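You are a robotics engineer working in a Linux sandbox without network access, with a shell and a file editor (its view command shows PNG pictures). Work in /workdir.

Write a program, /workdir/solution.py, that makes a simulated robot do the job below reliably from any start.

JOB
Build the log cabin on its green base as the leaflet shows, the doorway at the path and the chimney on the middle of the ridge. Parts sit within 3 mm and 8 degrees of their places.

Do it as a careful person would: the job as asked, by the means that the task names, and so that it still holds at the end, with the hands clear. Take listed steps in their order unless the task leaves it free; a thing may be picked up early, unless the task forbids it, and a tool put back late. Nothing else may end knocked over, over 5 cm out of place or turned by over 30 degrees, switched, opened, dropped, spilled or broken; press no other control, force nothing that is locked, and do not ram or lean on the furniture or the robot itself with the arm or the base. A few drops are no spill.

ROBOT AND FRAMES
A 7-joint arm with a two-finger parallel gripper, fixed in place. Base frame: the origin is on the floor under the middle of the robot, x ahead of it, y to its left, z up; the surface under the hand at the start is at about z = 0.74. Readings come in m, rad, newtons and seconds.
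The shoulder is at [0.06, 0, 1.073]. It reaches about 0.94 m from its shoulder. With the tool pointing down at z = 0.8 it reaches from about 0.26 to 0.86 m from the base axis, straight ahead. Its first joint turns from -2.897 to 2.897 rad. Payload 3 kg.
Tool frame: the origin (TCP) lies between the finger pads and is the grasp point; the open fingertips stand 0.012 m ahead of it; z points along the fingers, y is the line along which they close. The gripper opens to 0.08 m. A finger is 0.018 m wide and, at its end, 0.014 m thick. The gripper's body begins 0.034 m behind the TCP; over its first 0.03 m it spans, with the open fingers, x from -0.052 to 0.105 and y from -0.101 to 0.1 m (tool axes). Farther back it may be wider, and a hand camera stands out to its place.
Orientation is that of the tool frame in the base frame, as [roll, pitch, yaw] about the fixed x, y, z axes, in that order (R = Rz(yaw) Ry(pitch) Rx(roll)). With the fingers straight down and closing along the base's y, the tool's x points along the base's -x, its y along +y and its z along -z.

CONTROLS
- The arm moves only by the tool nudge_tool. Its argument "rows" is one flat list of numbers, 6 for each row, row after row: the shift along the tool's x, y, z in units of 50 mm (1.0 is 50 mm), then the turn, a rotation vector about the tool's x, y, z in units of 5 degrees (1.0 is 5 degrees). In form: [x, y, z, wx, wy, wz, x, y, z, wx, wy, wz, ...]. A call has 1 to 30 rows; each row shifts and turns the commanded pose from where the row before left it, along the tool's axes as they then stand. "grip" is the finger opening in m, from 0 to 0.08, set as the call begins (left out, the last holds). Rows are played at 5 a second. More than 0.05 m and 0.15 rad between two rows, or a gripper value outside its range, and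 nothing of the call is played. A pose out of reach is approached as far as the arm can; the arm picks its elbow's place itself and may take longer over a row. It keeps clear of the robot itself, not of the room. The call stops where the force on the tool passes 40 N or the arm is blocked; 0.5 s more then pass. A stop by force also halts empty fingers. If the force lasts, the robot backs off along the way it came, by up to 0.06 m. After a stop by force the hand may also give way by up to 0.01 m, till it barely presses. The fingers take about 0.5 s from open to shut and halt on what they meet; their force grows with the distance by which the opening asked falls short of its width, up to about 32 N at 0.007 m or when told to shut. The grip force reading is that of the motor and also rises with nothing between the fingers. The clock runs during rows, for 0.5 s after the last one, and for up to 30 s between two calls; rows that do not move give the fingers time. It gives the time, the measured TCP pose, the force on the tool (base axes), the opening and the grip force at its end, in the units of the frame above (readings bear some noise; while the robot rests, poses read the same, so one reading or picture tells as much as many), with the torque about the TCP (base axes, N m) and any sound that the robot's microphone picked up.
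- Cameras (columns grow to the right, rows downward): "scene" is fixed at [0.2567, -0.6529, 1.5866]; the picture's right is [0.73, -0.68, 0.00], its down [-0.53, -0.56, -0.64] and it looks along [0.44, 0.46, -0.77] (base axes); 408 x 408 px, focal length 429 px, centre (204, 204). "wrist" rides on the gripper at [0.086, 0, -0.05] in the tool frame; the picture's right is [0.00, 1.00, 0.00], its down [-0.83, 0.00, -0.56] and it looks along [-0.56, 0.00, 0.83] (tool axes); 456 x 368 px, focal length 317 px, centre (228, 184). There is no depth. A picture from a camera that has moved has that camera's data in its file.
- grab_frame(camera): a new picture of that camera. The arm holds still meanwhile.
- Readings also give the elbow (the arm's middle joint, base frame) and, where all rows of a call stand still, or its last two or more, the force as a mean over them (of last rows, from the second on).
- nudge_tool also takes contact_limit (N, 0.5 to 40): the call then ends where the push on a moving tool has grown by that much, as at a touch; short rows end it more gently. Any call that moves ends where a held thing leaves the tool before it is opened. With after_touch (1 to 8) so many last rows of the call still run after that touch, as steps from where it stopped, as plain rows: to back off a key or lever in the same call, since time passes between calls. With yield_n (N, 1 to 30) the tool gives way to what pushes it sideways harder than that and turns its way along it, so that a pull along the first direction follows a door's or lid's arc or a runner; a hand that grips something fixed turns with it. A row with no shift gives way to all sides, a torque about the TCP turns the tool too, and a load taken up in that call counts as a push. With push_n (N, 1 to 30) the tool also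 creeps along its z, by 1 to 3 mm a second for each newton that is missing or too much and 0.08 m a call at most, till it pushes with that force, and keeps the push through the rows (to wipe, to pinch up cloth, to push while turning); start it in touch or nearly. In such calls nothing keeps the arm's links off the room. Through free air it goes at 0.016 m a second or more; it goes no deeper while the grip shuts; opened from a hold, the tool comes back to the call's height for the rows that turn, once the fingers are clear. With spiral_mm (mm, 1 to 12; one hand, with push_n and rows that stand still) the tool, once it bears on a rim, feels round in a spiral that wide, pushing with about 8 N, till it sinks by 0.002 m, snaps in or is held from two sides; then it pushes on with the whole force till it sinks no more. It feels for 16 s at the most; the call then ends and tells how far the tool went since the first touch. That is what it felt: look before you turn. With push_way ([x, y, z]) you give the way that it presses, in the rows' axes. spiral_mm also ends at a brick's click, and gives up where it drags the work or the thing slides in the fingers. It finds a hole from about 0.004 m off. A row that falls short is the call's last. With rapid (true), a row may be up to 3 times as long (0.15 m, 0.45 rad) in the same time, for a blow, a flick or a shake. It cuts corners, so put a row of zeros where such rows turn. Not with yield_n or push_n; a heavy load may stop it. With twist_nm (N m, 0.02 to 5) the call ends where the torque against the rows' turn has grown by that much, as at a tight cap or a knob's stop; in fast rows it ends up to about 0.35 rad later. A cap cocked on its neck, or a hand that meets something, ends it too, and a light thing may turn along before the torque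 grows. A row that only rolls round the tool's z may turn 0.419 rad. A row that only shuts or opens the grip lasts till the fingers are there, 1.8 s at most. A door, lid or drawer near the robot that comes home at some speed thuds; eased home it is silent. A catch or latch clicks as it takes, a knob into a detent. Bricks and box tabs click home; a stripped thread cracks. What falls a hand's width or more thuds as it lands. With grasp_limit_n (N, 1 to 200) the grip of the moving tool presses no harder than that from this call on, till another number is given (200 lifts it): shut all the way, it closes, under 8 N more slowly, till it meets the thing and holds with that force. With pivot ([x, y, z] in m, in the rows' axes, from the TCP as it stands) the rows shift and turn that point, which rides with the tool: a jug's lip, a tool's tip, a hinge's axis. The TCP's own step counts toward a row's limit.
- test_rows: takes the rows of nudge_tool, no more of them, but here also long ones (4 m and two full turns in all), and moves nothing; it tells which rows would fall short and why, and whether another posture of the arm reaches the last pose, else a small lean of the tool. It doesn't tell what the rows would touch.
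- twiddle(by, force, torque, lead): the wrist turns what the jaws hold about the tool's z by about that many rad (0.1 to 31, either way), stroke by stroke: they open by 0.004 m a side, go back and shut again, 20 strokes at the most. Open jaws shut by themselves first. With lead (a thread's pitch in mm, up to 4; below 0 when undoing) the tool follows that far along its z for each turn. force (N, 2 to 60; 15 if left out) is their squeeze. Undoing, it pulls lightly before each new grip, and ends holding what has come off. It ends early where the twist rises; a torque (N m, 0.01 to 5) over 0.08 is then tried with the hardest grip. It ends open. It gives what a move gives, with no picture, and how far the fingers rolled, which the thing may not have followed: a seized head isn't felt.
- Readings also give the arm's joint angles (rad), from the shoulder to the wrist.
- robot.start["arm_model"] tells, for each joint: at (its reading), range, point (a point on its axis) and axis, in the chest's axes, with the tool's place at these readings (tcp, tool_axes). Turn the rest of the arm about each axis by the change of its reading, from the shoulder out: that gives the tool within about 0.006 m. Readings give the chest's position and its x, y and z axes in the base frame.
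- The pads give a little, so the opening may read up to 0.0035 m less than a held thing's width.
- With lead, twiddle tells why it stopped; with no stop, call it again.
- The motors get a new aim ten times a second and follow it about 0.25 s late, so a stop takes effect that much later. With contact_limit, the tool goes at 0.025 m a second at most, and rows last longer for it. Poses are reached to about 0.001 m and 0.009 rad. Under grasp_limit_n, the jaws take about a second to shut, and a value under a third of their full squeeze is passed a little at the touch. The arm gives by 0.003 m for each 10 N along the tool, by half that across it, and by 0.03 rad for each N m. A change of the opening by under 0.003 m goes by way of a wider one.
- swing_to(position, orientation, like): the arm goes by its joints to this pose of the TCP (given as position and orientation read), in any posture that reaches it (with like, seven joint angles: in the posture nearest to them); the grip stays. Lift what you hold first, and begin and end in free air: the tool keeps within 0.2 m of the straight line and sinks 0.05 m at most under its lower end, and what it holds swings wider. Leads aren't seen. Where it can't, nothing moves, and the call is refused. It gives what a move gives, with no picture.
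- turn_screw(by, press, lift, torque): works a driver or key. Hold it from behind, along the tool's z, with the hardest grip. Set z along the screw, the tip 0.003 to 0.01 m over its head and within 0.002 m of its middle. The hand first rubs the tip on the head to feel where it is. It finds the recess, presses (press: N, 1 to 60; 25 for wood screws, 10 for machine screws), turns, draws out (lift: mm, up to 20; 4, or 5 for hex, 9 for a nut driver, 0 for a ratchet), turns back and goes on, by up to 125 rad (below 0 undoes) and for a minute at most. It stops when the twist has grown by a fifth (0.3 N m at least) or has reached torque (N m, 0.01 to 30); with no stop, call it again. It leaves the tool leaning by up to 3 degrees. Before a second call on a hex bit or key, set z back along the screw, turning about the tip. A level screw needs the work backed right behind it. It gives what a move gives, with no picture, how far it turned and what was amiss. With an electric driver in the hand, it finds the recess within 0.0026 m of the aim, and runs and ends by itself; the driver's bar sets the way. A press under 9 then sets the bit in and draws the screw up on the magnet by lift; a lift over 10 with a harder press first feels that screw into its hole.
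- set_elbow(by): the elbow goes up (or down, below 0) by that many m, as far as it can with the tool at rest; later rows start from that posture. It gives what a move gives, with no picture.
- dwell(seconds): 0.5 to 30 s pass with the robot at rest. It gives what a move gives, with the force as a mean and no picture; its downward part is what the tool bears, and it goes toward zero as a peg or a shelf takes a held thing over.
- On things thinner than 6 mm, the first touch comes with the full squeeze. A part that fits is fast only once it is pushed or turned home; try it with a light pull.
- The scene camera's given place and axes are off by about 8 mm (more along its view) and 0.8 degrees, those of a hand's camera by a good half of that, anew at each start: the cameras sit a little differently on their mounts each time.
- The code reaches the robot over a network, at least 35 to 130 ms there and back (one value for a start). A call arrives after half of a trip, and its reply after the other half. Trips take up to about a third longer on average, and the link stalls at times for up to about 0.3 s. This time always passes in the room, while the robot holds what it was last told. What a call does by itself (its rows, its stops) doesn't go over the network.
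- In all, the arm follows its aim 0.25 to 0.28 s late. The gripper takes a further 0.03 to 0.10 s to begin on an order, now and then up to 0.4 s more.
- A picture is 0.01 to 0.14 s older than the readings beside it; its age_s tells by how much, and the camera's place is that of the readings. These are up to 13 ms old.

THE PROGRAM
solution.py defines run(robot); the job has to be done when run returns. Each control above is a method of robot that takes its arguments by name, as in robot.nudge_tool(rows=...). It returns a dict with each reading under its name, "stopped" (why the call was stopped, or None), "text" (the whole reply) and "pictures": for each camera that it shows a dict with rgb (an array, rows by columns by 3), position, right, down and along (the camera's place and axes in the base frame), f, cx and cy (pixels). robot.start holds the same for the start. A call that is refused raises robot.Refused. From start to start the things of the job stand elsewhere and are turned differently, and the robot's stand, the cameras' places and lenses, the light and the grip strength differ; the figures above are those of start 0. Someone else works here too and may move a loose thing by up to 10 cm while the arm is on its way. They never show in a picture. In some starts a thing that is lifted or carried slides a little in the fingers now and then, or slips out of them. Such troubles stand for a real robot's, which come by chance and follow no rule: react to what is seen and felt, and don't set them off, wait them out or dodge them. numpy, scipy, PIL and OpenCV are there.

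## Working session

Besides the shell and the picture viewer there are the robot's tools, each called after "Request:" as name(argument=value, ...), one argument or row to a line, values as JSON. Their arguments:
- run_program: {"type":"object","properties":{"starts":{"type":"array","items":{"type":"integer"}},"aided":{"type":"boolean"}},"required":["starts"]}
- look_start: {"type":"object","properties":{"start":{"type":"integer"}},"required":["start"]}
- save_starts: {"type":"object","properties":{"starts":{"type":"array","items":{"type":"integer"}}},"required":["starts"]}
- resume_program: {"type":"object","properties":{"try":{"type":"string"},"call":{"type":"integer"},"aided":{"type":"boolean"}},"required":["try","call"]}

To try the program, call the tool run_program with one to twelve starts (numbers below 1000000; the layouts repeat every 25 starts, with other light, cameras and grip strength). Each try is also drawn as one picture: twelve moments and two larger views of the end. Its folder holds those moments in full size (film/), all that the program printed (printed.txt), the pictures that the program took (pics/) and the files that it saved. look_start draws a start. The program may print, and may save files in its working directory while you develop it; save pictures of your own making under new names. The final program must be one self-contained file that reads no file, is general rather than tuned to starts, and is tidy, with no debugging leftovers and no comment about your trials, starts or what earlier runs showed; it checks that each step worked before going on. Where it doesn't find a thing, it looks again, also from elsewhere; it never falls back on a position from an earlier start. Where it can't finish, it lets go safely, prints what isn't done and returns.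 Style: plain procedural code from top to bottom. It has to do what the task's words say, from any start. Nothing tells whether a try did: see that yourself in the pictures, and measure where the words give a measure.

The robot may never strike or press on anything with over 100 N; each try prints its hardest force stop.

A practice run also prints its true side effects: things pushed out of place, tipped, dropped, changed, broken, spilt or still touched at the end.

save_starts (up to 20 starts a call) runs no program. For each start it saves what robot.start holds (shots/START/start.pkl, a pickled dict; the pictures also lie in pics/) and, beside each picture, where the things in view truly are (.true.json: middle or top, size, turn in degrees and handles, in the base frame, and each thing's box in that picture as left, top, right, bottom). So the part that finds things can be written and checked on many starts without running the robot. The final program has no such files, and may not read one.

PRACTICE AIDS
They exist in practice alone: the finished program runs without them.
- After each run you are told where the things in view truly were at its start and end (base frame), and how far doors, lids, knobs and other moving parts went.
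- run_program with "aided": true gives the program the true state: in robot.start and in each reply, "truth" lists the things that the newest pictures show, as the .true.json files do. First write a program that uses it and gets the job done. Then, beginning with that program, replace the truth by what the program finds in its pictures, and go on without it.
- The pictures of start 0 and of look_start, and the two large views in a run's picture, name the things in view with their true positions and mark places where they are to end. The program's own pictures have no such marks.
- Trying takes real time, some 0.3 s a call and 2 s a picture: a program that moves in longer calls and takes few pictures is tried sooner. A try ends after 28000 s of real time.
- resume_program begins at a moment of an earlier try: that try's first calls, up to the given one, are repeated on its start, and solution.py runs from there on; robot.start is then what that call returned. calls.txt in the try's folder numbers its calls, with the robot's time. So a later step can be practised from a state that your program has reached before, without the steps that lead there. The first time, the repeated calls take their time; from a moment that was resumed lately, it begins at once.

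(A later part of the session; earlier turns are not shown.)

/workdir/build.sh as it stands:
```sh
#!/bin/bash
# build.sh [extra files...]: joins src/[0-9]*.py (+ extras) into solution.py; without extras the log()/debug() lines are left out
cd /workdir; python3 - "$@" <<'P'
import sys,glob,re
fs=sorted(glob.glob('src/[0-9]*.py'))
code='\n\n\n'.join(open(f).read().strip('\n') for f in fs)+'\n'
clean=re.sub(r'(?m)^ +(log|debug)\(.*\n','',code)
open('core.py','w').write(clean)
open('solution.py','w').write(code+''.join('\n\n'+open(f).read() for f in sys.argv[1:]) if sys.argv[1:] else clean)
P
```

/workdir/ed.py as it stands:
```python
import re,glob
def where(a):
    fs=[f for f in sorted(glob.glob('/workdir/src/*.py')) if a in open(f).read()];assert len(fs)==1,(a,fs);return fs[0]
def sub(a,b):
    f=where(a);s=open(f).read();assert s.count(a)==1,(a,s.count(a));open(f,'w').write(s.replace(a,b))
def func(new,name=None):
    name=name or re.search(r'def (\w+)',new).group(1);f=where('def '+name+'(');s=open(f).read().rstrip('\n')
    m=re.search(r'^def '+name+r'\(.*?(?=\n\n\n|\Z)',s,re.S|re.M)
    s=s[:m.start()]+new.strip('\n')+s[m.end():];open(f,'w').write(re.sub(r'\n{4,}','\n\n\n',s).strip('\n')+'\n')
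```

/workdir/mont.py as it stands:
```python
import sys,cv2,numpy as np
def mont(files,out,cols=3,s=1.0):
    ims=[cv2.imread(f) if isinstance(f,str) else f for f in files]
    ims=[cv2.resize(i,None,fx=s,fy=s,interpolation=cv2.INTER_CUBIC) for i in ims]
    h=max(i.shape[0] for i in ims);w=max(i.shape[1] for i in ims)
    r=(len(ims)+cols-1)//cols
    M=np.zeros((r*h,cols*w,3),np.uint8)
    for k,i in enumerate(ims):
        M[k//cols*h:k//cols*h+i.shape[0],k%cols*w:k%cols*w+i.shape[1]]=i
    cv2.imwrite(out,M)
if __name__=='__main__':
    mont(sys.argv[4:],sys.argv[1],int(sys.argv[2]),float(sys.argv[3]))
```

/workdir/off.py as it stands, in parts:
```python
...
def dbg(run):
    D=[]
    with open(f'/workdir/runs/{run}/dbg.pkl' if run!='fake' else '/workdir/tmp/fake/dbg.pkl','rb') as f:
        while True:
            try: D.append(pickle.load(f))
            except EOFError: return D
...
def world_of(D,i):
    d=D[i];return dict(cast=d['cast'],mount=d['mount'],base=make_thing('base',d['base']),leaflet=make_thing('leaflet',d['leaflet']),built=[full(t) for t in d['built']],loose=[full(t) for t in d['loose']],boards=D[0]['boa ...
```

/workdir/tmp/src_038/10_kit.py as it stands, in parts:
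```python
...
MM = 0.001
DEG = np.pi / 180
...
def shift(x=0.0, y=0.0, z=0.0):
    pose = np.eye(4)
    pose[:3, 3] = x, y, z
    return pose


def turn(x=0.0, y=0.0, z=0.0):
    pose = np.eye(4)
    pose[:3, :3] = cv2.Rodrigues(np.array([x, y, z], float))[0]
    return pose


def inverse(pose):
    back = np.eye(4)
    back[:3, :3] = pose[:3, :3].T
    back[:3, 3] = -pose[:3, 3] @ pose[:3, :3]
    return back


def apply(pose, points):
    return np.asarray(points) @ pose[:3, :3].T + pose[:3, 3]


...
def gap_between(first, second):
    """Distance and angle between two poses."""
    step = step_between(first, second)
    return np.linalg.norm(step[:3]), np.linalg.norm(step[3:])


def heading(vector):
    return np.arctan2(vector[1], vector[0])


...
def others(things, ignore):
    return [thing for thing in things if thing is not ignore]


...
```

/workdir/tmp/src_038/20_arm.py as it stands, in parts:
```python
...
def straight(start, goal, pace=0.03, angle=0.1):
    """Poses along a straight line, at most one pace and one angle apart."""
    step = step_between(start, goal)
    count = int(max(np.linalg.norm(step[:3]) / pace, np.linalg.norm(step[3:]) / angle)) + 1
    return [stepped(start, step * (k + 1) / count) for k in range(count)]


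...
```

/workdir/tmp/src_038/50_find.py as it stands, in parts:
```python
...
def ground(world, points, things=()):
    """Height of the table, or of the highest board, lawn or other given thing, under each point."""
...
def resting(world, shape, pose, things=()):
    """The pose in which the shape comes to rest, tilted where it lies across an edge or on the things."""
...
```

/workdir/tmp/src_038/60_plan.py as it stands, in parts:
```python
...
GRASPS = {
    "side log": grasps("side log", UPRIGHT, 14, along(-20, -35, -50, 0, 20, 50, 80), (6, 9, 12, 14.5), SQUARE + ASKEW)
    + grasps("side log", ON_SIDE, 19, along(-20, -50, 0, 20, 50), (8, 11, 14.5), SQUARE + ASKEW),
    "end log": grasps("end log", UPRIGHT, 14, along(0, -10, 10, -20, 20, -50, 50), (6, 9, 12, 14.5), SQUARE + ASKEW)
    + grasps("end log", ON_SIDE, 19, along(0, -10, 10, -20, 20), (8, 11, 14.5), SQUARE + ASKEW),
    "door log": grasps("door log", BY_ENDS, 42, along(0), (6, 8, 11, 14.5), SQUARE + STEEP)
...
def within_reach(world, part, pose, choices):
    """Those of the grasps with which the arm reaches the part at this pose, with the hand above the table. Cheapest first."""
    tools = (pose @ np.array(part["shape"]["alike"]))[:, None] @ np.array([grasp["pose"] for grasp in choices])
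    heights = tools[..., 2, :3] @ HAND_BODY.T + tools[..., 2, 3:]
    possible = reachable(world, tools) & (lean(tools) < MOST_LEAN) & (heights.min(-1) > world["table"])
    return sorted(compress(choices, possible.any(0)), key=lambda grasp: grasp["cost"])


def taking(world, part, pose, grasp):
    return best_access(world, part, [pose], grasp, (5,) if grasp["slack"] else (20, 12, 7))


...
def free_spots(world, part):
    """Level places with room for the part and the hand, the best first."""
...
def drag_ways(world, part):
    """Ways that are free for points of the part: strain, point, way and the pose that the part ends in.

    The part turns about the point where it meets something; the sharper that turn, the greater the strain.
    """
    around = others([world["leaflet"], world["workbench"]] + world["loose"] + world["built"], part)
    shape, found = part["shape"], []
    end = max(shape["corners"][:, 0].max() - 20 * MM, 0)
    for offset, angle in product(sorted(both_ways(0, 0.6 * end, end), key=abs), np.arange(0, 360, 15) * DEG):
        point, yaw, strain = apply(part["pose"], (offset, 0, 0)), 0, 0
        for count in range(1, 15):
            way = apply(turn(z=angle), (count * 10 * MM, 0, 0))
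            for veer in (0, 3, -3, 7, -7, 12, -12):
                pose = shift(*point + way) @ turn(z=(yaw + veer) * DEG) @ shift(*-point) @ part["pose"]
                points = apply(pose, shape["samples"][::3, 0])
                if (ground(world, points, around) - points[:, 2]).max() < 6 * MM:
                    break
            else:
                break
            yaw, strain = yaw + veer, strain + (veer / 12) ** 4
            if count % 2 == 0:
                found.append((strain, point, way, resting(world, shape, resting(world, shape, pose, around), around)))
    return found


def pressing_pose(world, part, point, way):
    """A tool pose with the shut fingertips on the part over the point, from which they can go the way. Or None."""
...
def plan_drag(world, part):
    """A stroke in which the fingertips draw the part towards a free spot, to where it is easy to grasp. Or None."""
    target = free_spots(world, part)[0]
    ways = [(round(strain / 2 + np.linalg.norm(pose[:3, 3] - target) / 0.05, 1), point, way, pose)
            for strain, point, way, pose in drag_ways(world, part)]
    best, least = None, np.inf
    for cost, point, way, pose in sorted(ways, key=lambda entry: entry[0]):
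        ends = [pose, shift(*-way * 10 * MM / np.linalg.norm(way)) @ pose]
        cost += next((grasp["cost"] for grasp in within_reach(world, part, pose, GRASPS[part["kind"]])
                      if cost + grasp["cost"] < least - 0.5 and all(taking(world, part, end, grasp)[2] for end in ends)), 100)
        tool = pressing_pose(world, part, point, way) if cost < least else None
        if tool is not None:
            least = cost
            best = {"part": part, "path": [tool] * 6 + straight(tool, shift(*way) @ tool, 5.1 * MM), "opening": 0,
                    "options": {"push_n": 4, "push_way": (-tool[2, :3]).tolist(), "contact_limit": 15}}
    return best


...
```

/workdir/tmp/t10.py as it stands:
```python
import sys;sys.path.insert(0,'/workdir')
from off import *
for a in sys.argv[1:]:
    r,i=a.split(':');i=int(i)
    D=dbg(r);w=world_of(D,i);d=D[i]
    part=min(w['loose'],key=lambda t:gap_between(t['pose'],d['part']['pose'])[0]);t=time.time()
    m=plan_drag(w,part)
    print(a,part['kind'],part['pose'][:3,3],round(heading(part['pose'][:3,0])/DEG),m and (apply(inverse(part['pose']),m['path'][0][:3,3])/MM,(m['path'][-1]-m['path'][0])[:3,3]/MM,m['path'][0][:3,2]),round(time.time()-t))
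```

View /workdir/tmp/a.png

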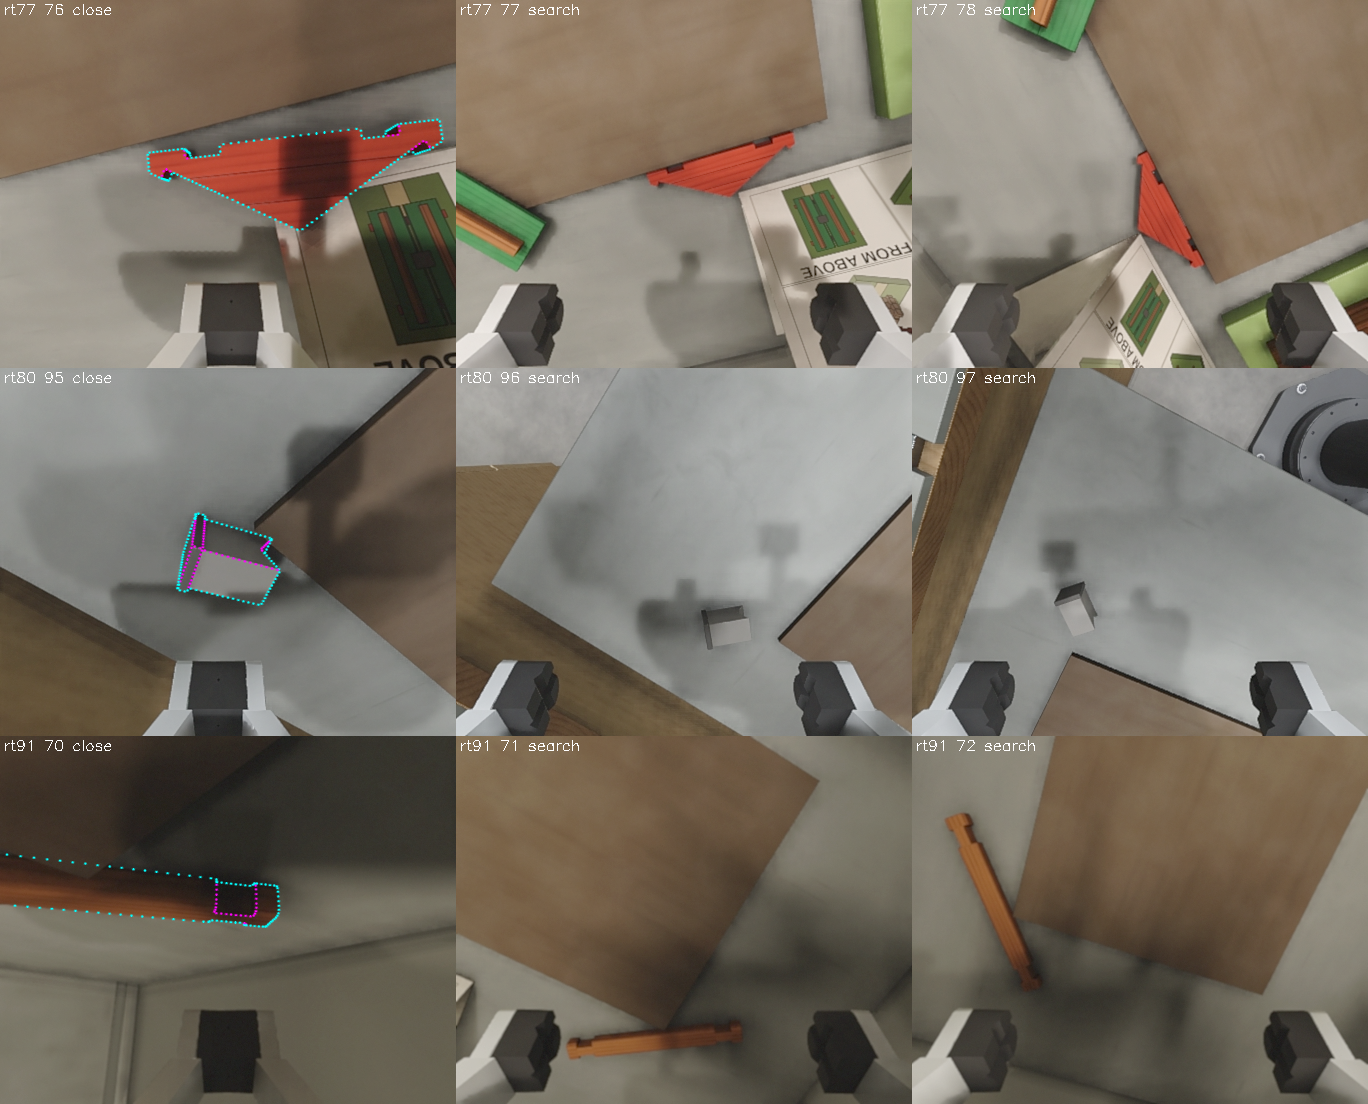

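```bash
cd /workdir && cat > tmp/t14.py <<'E'
import sys;sys.path.insert(0,'/workdir')
from off import *
D=dbg('038_start86');w=world_of(D,53);d=D[53]
part=min(w['loose'],key=lambda t:gap_between(t['pose'],d['part']['pose'])[0])
print('leaflet',w['leaflet']['pose'][:3,3],heading(w['leaflet']['pose'][:3,0])/DEG)
for b in w['boards']: print(apply(b['pose'],b['shape']['corners'])[:,:2].round(3).tolist())
print('yaw',[round(heading(D[i]['part']['pose'][:3,0])/DEG)%180 for i in range(53,90,3)])
p0=part['pose'];y0=heading(p0[:3,0])/DEG%180
for yaw in (80,92,100,110,120):
    print('yaw',yaw)
    for x in np.arange(.80,.87,.01):
        row=''
        for y in np.arange(.22,.42,.02):
            pose=shift(x,y,p0[2,3])@turn(z=(yaw-y0)*DEG)@shift(*-p0[:3,3])@p0
            pts=apply(pose,part['shape']['samples'][::3,0])
            if (ground(w,pts,[w['leaflet']])-pts[:,2]).max()>6*MM: row+='    #';continue
            c=next((g['cost'] for g in within_reach(w,part,pose,GRASPS[part['kind']]) if taking(w,part,pose,g)[2]),None)
            row+='    .' if c is None else ' %4.1f'%c
        print('%.2f'%x,row)
E
time python3 tmp/t14.py
```

```text
leaflet [ 0.85 -0.    0.74] -1.4351960182189945
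[[0.537, 0.133], [0.517, 0.413], [0.517, 0.413], [0.537, 0.133], [0.806, 0.153], [0.786, 0.432], [0.786, 0.432], [0.806, 0.153]]
[[0.543, -0.465], [0.525, -0.124], [0.525, -0.124], [0.543, -0.465], [0.812, -0.451], [0.795, -0.11], [0.795, -0.11], [0.812, -0.451]]
yaw [92, 88, 82, 81, 81, 80, 79, 78, 85, 83, 81, 81, 81]
yaw 80
0.80     #    #    #    #    #    #    #    #    #    #
0.81     #    #    #    #    #    #    #    #    #    #
0.82     #    #    #    #    #    #    #    #    #    .
0.83     .    #  7.4  6.2  5.4  5.4  4.6  4.6    .    .
0.84     .    .    .  6.2  5.4  4.6  4.6  5.8  5.8    .
0.85     .    .    .    .    .    .    .  5.8    .    .
0.86     #    #    .    .    .    .    .    .    .    .
yaw 92
0.80     #    #    #    #    #    #    #    #    #    #
0.81     #    #    #    .    .    .    .    .    .    .
0.82     .    .    .    .    .    .    .    .    .    .
0.83     .  3.2  2.4  2.4  3.5  4.6  5.8  5.8    .    .
0.84     .    .    .    .    .    .    .    .    .    .
0.85     #    #    #    #    .    .    .    .    .    .
0.86     #    #    #    #    .    .    .    .    .    .
yaw 100
0.80     #    #    #    #    #    #    #    #    #    #
0.81     #    #    #    #    #    #    #    .    .    .
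0.82     .    .    .    .    .  5.8  5.8    .    .    .
0.83   4.6    .  2.4  3.5    .    .    .    .    .    .
0.84     #    #    #    #    .    .    .    .    .    .
0.85     #    #    #    #    .    .    .    .    .    .
0.86     #    #    #    #    .    .    .    .    .    .
yaw 110
0.80     #    #    #    #    #    #    #    #    #    #
0.81     #    #    #    #    #    #    #    #    #    .
0.82     #    #    #    #    #    #    #    #    .    .
0.83     #    #    #    #    .    .    .    .    .    .
0.84     #    #    #    #    .    .    .    .    .    .
0.85     #    #    #    #    .    .    .    .    .    .
0.86     #    #    #    #    .    .    .    .    .    .
yaw 120
0.80     #    #    #    #    #    #    #    #    #    #
0.81     #    #    #    #    #    #    #    #    #    #
0.82     #    #    #    #    #    #    #    #    #    .
0.83     #    #    #    #    #    #    #    #    .    .
0.84     #    #    #    #    #    .    .    .    .    .
0.85     #    #    #    #    .    .    .    .    .    .
0.86     #    #    #    #    .    .    .    .    .    .
real	0m15.351s
user	0m23.082s
sys	0m1.274s
```

```bash
cd /workdir && cat > tmp/t15.py <<'E'
import sys;sys.path.insert(0,'/workdir')
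from off import *
r,i=sys.argv[1].split(':');i=int(i)
D=dbg(r);w=world_of(D,i);d=D[i]
part=min(w['loose'],key=lambda t:gap_between(t['pose'],d['part']['pose'])[0])
t=time.time();target=free_spots(w,part)[0];print('target',target)
W=drag_ways(w,part);print(len(W),time.time()-t)
out=[]
for strain,point,way,pose in W:
    ends = [pose, shift(*-way * 10 * MM / np.linalg.norm(way)) @ pose]
    c=[next((g['cost'] for g in within_reach(w,part,e,GRASPS[part['kind']]) if taking(w,part,e,g)[2]),100) for e in ends]
    if c[0]<100: out.append((strain/2+np.linalg.norm(pose[:3,3]-target)/.05+max(c),strain,c,apply(inverse(part['pose']),point)[0]/MM,way[:2]/MM,pose[:2,3]/MM,heading(pose[:3,0])/DEG%180,pressing_pose(w,part,point,way) is not None))
print(time.time()-t)
for o in sorted(out,key=lambda o:o[0])[:int(sys.argv[2])]: print(*[np.round(x,1) for x in o])
E
python3 tmp/t15.py 038_start86:53 25; python3 tmp/t15.py 038_start86:56 14
```

```text
target [0.64 0.24 0.75]
465 11.482415437698364
66.07086372375488
target [0.64 0.24 0.75]
468 11.105478286743164
83.95413446426392Traceback (most recent call last):
  File "/workdir/tmp/t15.py", line 14, in <module>
    for o in sorted(out,key=lambda o:o[0])[:int(sys.argv[2])]: print(*[np.round(x,1) for x in o])
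                                                                       ~~~~~~~~^^^^^
    return _wrapfunc(a, 'round', decimals=decimals, out=out)
    return _wrapit(obj, method, *args, **kwds)
    result = getattr(arr, method)(*args, **kwds)
numpy._core._exceptions._UFuncOutputCastingError: Cannot cast ufunc 'multiply' output from dtype('float64') to dtype('bool') with casting rule 'same_kind'
Traceback (most recent call last):
  File "/workdir/tmp/t15.py", line 14, in <module>
    for o in sorted(out,key=lambda o:o[0])[:int(sys.argv[2])]: print(*[np.round(x,1) for x in o])
                                                                       ~~~~~~~~^^^^^
numpy._core._exceptions._UFuncOutputCastingError: Cannot cast ufunc 'multiply' output from dtype('float64') to dtype('bool') with casting rule 'same_kind'
```

```bash
cd /workdir && sed -i 's/pressing_pose(w,part,point,way) is not None/int(pressing_pose(w,part,point,way) is not None)/' tmp/t15.py; export OMP_NUM_THREADS=1 OPENBLAS_NUM_THREADS=1; (python3 tmp/t15.py 038_start86:53 22 > tmp/o1 &  python3 tmp/t15.py 038_start86:56 14 > tmp/o2; wait); cat tmp/o1 tmp/o2; grep -n -A22 "^def ground\|^def resting" src/50_find.py | head -70
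```

```text
target [0.64 0.24 0.75]
465 8.57659649848938
77.1250433921814
5.9 0.0 [1.6 1.6] 0.0 [ 30. -52.] [850.4 269.9] 89.1 1
6.0 0.0 [1.6 1.6] -42.0 [ 28.3 -28.3] [850.9 293.6] 89.1 1
6.1 0.0 [1.6 1.6] 70.0 [ 42.4 -42.4] [855.5 279.6] 86.1 1
6.1 0.1 [1.6 1.6] -42.0 [ 30. -52.] [855.6 269.8] 85.1 1
6.2 0.1 [1.6 1.6] -70.0 [ 28.3 -28.3] [857.3 293.4] 85.1 1
6.8 0.0 [2.4 1.6] 70.0 [ 40.  -69.3] [853.1 252.7] 86.1 1
7.5 0.0 [2.4 3.2] -42.0 [ 25.9 -96.6] [848.5 225.3] 89.1 1
8.2 0.0 [4. 4.] -70.0 [ 25.9 -96.6] [850.  225.3] 89.1 1
8.5 0.0 [4.6 3.6] 0.0 [ 10.4 -38.6] [830.8 283.3] 92.1 1
8.5 0.0 [4.6 3.6] -42.0 [ 10.4 -38.6] [830.8 283.3] 92.1 1
8.5 0.0 [4.6 3.6] 42.0 [ 10.4 -38.6] [830.8 283.3] 92.1 1
8.5 0.0 [4.6 3.6] -70.0 [ 10.4 -38.6] [830.8 283.3] 92.1 1
8.5 0.0 [4.6 3.6] 70.0 [ 10.4 -38.6] [830.8 283.3] 92.1 1
8.6 0.0 [4.6 4.6] 0.0 [ 15.5 -58. ] [836.  263.9] 92.1 1
8.6 0.0 [4.6 4.6] -42.0 [ 15.5 -58. ] [836.  263.9] 92.1 1
8.6 0.0 [4.6 4.6] 42.0 [ 15.5 -58. ] [836.  263.9] 92.1 1
8.6 0.0 [4.6 4.6] -70.0 [ 15.5 -58. ] [836.  263.9] 92.1 1
8.6 0.0 [4.6 4.6] 70.0 [ 15.5 -58. ] [836.  263.9] 92.1 1
8.6 0.0 [3.6 4.6] 0.0 [ 10.  -17.3] [830.4 304.6] 92.1 1
8.6 0.0 [3.6 4.6] -42.0 [ 10.  -17.3] [830.4 304.6] 92.1 1
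8.6 0.0 [3.6 4.6] 42.0 [ 10.  -17.3] [830.4 304.6] 92.1 1
8.6 0.0 [3.6 4.6] -70.0 [ 10.  -17.3] [830.4 304.6] 92.1 1
target [0.64 0.24 0.75]
468 9.53619909286499
92.21331238746643
6.1 0.0 [1.6 1.6] 42.0 [ 17.3 -10. ] [858.8 266.6] 81.6 1
6.1 0.0 [1.6 1.6] 42.0 [19.3 -5.2] [860.8 271.5] 81.6 1
6.1 0.0 [1.6 1.6] 42.0 [14.1 14.1] [857.8 290.5] 84.6 1
6.2 0.0 [1.6 1.6] -42.0 [10.  17.3] [858.1 293.4] 84.6 1
6.2 0.0 [1.6 1.6] 42.0 [20.  0.] [861.5 276.6] 81.6 1
6.2 0.1 [1.6 1.6] 0.0 [ 17.3 -10. ] [863.2 266.2] 77.6 1
6.3 0.1 [1.6 1.6] 0.0 [17.3 10. ] [863.2 286.2] 80.6 1
7.3 0.0 [3.  0.8] 0.0 [  5.2 -19.3] [851.1 256.9] 87.6 1
7.3 0.0 [3.  0.8] -42.0 [  5.2 -19.3] [851.1 256.9] 87.6 1
7.3 0.0 [3.  0.8] 42.0 [  5.2 -19.3] [851.1 256.9] 87.6 1
7.3 0.0 [3.  0.8] -70.0 [  5.2 -19.3] [851.1 256.9] 87.6 1
7.3 0.0 [3.  0.8] 70.0 [  5.2 -19.3] [851.1 256.9] 87.6 1
7.5 0.0 [3.2 2.4] 70.0 [ 10.4 -38.6] [852.6 237.8] 84.6 1
8.7 0.0 [4.4 4.4] 70.0 [ 20.7 -77.3] [848.6 202.1] 72.6 1
9:def ground(world, points, things=()):
10-    """Height of the table, or of the highest board, lawn or other given thing, under each point."""
11-    heights = np.zeros(len(points))
12-    level = points * (1, 1, 0) + (0, 0, world["table"])
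13-    far = 1000
14-    for solids, pose in [(SHAPES["base"]["hull"][:1], world["base"]["pose"])] + hulls(world["boards"] + list(things)):
15-        back = inverse(pose)
16-        hits = first_hit(solids, apply(back, (0, 0, world["table"] + far)), apply(back, level))
17-        heights = np.maximum(heights, far * (1 - hits))
18-    return world["table"] + heights
19-
20-
21-def make_plan(world, views, height, hiders=()):
22-    """A plan of the table at a height over the ground: its points, and where and how well each view shows them."""
23-    xs, ys = (axis[::2] + CELL / 2 for axis in (PLAN_X, PLAN_Y))
24-    points = apply(world["leaflet"]["pose"], grid(xs, ys, (0,)))
25-    points[:, 2] = ground(world, points) + height
26-    hiders = hulls([world["leaflet"], world["base"]] + world["built"] + list(hiders))
27-    layers = []
28-    for view in views:
29-        rays = view["camera"][:3, 3] - points
30-        beyond = points - rays * min(height, 10 * MM) / rays[:, 2:]
31-        weight = in_sight(view, beyond, hiders) * (rays[:, 2] / np.linalg.norm(rays, axis=1)) ** 6
--
80:def resting(world, shape, pose, things=()):
81-    """The pose in which the shape comes to rest, tilted where it lies across an edge or on the things."""
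82-    points = apply(pose, shape["samples"][:, 0])
83-    arms = points - pose[:3, 3]
84-    rise, about_x, about_y = linprog((1, 0, 0), np.c_[-np.ones(len(arms)), -arms[:, 1], arms[:, 0]],
85-                                     points[:, 2] - ground(world, points, things),
86-                                     bounds=[(-1, 1), (-0.3, 0.3), (-0.3, 0.3)]).x
87-    return shift(*pose[:3, 3] + (0, 0, rise)) @ turn(about_x, about_y) @ shift(*-pose[:3, 3]) @ pose
88-
89-
90-def neighbours(world, shape, place, ignore=None):
91-    """The base and the parts, as far as they lie near the shape at this place."""
92-    return [thing for thing in [world["base"]] + world["loose"] + world["built"] if thing is not ignore
93-            and np.linalg.norm((thing["pose"][:3, 3] - place)[:2]) < shape["radius"] + thing["shape"]["radius"] + 0.05]
94-
95-
96-def footprint(shape, turning):
97-    """A pattern that answers to the shape, seen from above, with a free margin round it."""
98-    half = int(shape["radius"] / CELL) + 6
99-    inside = np.zeros((2 * half + 1, 2 * half + 1), np.uint8)
100-    corners = cv2.convexHull(np.round(8 * (apply(turning, shape["corners"])[:, 1::-1] / CELL + half)).astype(np.int32))
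101-    cv2.fillConvexPoly(inside, corners, 1, shift=3)
102-    near, far = (cv2.dilate(inside, cv2.getStructuringElement(cv2.MORPH_ELLIPSE, (k, k))) for k in (3, 11))
```

```bash
cd /workdir && python3 - <<'E'
from ed import *
sub('''    around = others([world["leaflet"], world["workbench"]] + world["loose"] + world["built"], part)
    shape, found = part["shape"], []''','''    parts = others(world["loose"] + world["built"], part)
    around = [world["leaflet"], world["workbench"]] + parts
    shape, found = part["shape"], []''')
sub('''if (ground(world, points, around) - points[:, 2]).max() < 6 * MM:''','''if (ground(world, points, around) - points[:, 2]).max() < 5 * MM:''')
sub('''resting(world, shape, resting(world, shape, pose, around), around)''','''resting(world, shape, resting(world, shape, pose, parts), parts)''')
sub('''straight(tool, shift(*way) @ tool, 5.1 * MM)''','''straight(tool, shift(*way) @ tool, 2.6 * MM)''')
sub('''"contact_limit": 15}}''','''"contact_limit": 12}}''')
E
./build.sh x_dbg.py; export OMP_NUM_THREADS=1 OPENBLAS_NUM_THREADS=1; (python3 tmp/t10.py 038_start86:53 038_start86:56 038_start86:65 038_start86:77 038_start86:124 > tmp/o1 &  python3 tmp/t10.py 038_start91:67 038_start91:70 038_start91:73 038_start91:76 038_start77:76 038_start80:95 > tmp/o2; wait); cat tmp/o1 tmp/o2;  grep -E "^13 side" runs/038_start91/log.txt | cut -c1-220; for s in 77 80; do ./lg.sh 038_start$s | cut -c1-230 | tail -9; done
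```

```text
038_start86:53 side log [0.82 0.32 0.75] 92 (array([ 1.53, 21.4 ,  4.11]), array([ 10.35, -38.64,   0.  ]), array([ 0.32,  0.12, -0.94])) 23
038_start86:56 side log [0.85 0.28 0.75] 88 (array([ 1.53, 21.35,  4.12]), array([-17.32,  10.  ,   0.  ]), array([ 0.33,  0.11, -0.94])) 21
038_start86:65 side log [0.86 0.27 0.75] 81 (array([ 0.21, 22.03,  0.3 ]), array([-30.  ,  51.96,  -0.  ]), array([ 0.55,  0.17, -0.82])) 25
038_start86:77 side log [0.85 0.24 0.75] 85 (array([-41.72,  21.4 ,   4.25]), array([ -60.  , -103.92,    0.  ]), array([ 0.34, -0.01, -0.94])) 28
038_start86:124 roof panel [ 0.59 -0.49  0.75] 175 (array([-0.08, -2.3 , 23.9 ]), array([-135.23,   36.23,    0.  ]), array([ 0.,  0., -1.])) 8
038_start91:67 side log [0.84 0.4  0.75] 117 (array([42.03, 21.89, -2.16]), array([-140.,   -0.,   -0.]), array([ 0.62,  0.34, -0.71])) 17
038_start91:70 side log [0.82 0.41 0.75] 123 (array([70.25, 22.07,  0.53]), array([-135.23,  -36.23,    0.  ]), array([ 0.4 ,  0.41, -0.82])) 20
038_start91:73 side log [0.82 0.41 0.75] 126 (array([70.28, 22.11,  0.51]), array([-135.23,  -36.23,   -0.  ]), array([ 0.4 ,  0.41, -0.82])) 12
038_start91:76 side log [0.82 0.42 0.75] 136 (array([70.12, 22.07,  0.46]), array([-135.23,  -36.23,    0.  ]), array([ 0.4 ,  0.42, -0.82])) 16
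038_start77:76 gable [ 0.79 -0.18  0.76] 82 (array([-27.41,  19.41,  15.53]), array([-15.53, -57.96,   0.  ]), array([ 0.,  0., -1.])) 7
038_start80:95 chimney [ 0.48 -0.51  0.76] -67 (array([ 0.19, 27.73,  0.95]), array([-135.23,   36.23,    0.  ]), array([ 0.,  0., -1.])) 1
13 side log t 647.3 from [836.7 404. 747.] [0. 1. -0.] stroke [-140. -0. -0.] [0.62 0.34 -0.71]
13 side log t 710.4 from [822.1 409.8 747.] [0.01 1. 0.] stroke [-135.2 -36.2 0.] [0.4 0.41 -0.82]
13 side log t 759.3 from [819.3 411.7 747.9] [0.01 1. 0.] stroke [-135.2 -36.2 -0.] [0.28 0.5 -0.82]
13 side log t 811.1 from [817.4 421. 747.2] [0.01 1. -0.] stroke [-135.2 -36.2 0.] [0.4 0.42 -0.82]
13 side log t 868.4 from [771.1 444.8 749.5] [-0. -0.01 1.] grasp [-20. -1.9 11.8] [0. 0.26 -0.97] 21 [0. 0. 1.] False
13 side log t 921.2 from [434.1 378.3 750.2] [-0. -0.01 1.] grasp [-20. 0. 6.] [0. 0. -1.] 34 [-0. 0. 1.] True
10e t521 (603,-157): c56=90 c57=80 h58=66 S3.0 R-0.1 k59=68
11e t559 (643,-179): c60=91 c61=89 h62=67 S3.8 R-0.1 k63=63
15g t696 (789,-183) up0.0,0.8*: c76=80 FORCE 723.4 stopped in row 17: the force on the tool passed its limit at 40 N (the readings are from after the stop); the commanded pose is now the measured one [-1.6, -0.6, 4.2] [771.6 -264.
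15g t731 (775,-204) up0.0,1.0*: c79=57 stroke [0.39 0.34 0.06] [-0.1, 2.1, 4.9] ?80 ?81 seen gable [783.4 -229.8 747.7] 0.9
15g t762 (783,-229) up0.0,1.0*: c82=76 c83=86 aside h84=90 h85=90 S0.4 ?86 ?87 seen gable [483.5 -225.9 757.1] 0.9
15g t805 (483,-225) up0.0,0.9*: c88=94 stroke [0.5 -0.7 -1.4] [-0.9, 0.2, 0.6] ?89 ?90 seen gable [460.1 -226.2 760.5] 0.88
17r t907 (710,-462)*: c99=89 aside h100=82(1/6) h101=82 S0.2 ?102 ?103 seen roof panel [603.5 -268.8 760.3] 0.87
18c t992 (462,-428) up0.0,1.0*: c108=89 c109=88 aside h110=62 h111=63(2/4) S0.7 ?112 ?113 seen chimney [448.9 -388.1 761.4] 0.84
END 1083.8 side 0.32 [-0.4 -2.6 -0.] 0.1 | side 0.36 [-0.9 -2.1 -0.] 0.4 | gabl 0.72 [0.6 -0.2 0.8] 0.7 | gabl 0.57 [1.2 -0.7 0.4] 0.2 | roof 0.75 [-0.3 0.1 0.5] 0.5 | roof 0.78 [0.2 1.2 -0.3] 0.5 | chim 0.64 [0.1 0.9 0.2] 0.3
5d t262 (635,81)*: c24=71 c25=85 aside h26=80 h27=86 S0.5 ?28 ?29 seen door log [443.1 245.2 750.2] 0.84
6d t329 (718,145)*: c34=82 c35=85 aside h36=88 h37=90 S0.3 ?38 ?39 seen door log [442.6 245.9 750.5] 0.84
6d t365 (442,245): c40=87 c41=85 h42=59 S3.2 R-0.5 k43=67
12s t551 (629,272)*: c64=86 c65=79 aside h66=81 h67=88 S0.4 ?68 ?69 seen side log [382.5 326.5 749.9] 0.9
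16r t714 (643,-359): c86=88 c87=96 h88=83 S-0.1 k89=85 k90=82
18c t798 (484,-514) up0.0,1.0*: c95=87 FORCE 817.8 stopped in row 20: the force on the tool passed its limit at 40 N (the readings are from after the stop); the commanded pose is now the measured one [-1.1, 0.5, 0.4] [417.1 -494.9
18c t827 (425,-509) up0.0,1.0*: c98=85 c99=91 aside h100=48 h101=49 S0.0 ?102 ?103 seen chimney [419.9 -414.3 754.9] 0.85
18c t865 (419,-414) up-0.0,1.0*: unwound [-0.6 -0.4 0.5 2.3 0.2 1.2 -0.2] c104=91 c105=88 aside h106=77 h107=76 S0.3 ?108 ?109 seen chimney [424. -412.6 762.3] 0.85
END 977.0 side 0.30 [-1.2 -3. -0.2] 0.2 | side 0.32 [-1.1 1.9 -0.9] 2.0 | gabl 0.69 [-1.1 0.9 0.3] 0.2 | gabl 0.63 [-0.6 1.3 0.1] 0.4 | roof 0.72 [0.1 -1.1 -0.5] 0.2 | roof 0.74 [0.6 -0.4 0.6] 0.5 | chim 0.70 [0.4 0.6 0.2] 1.5
```

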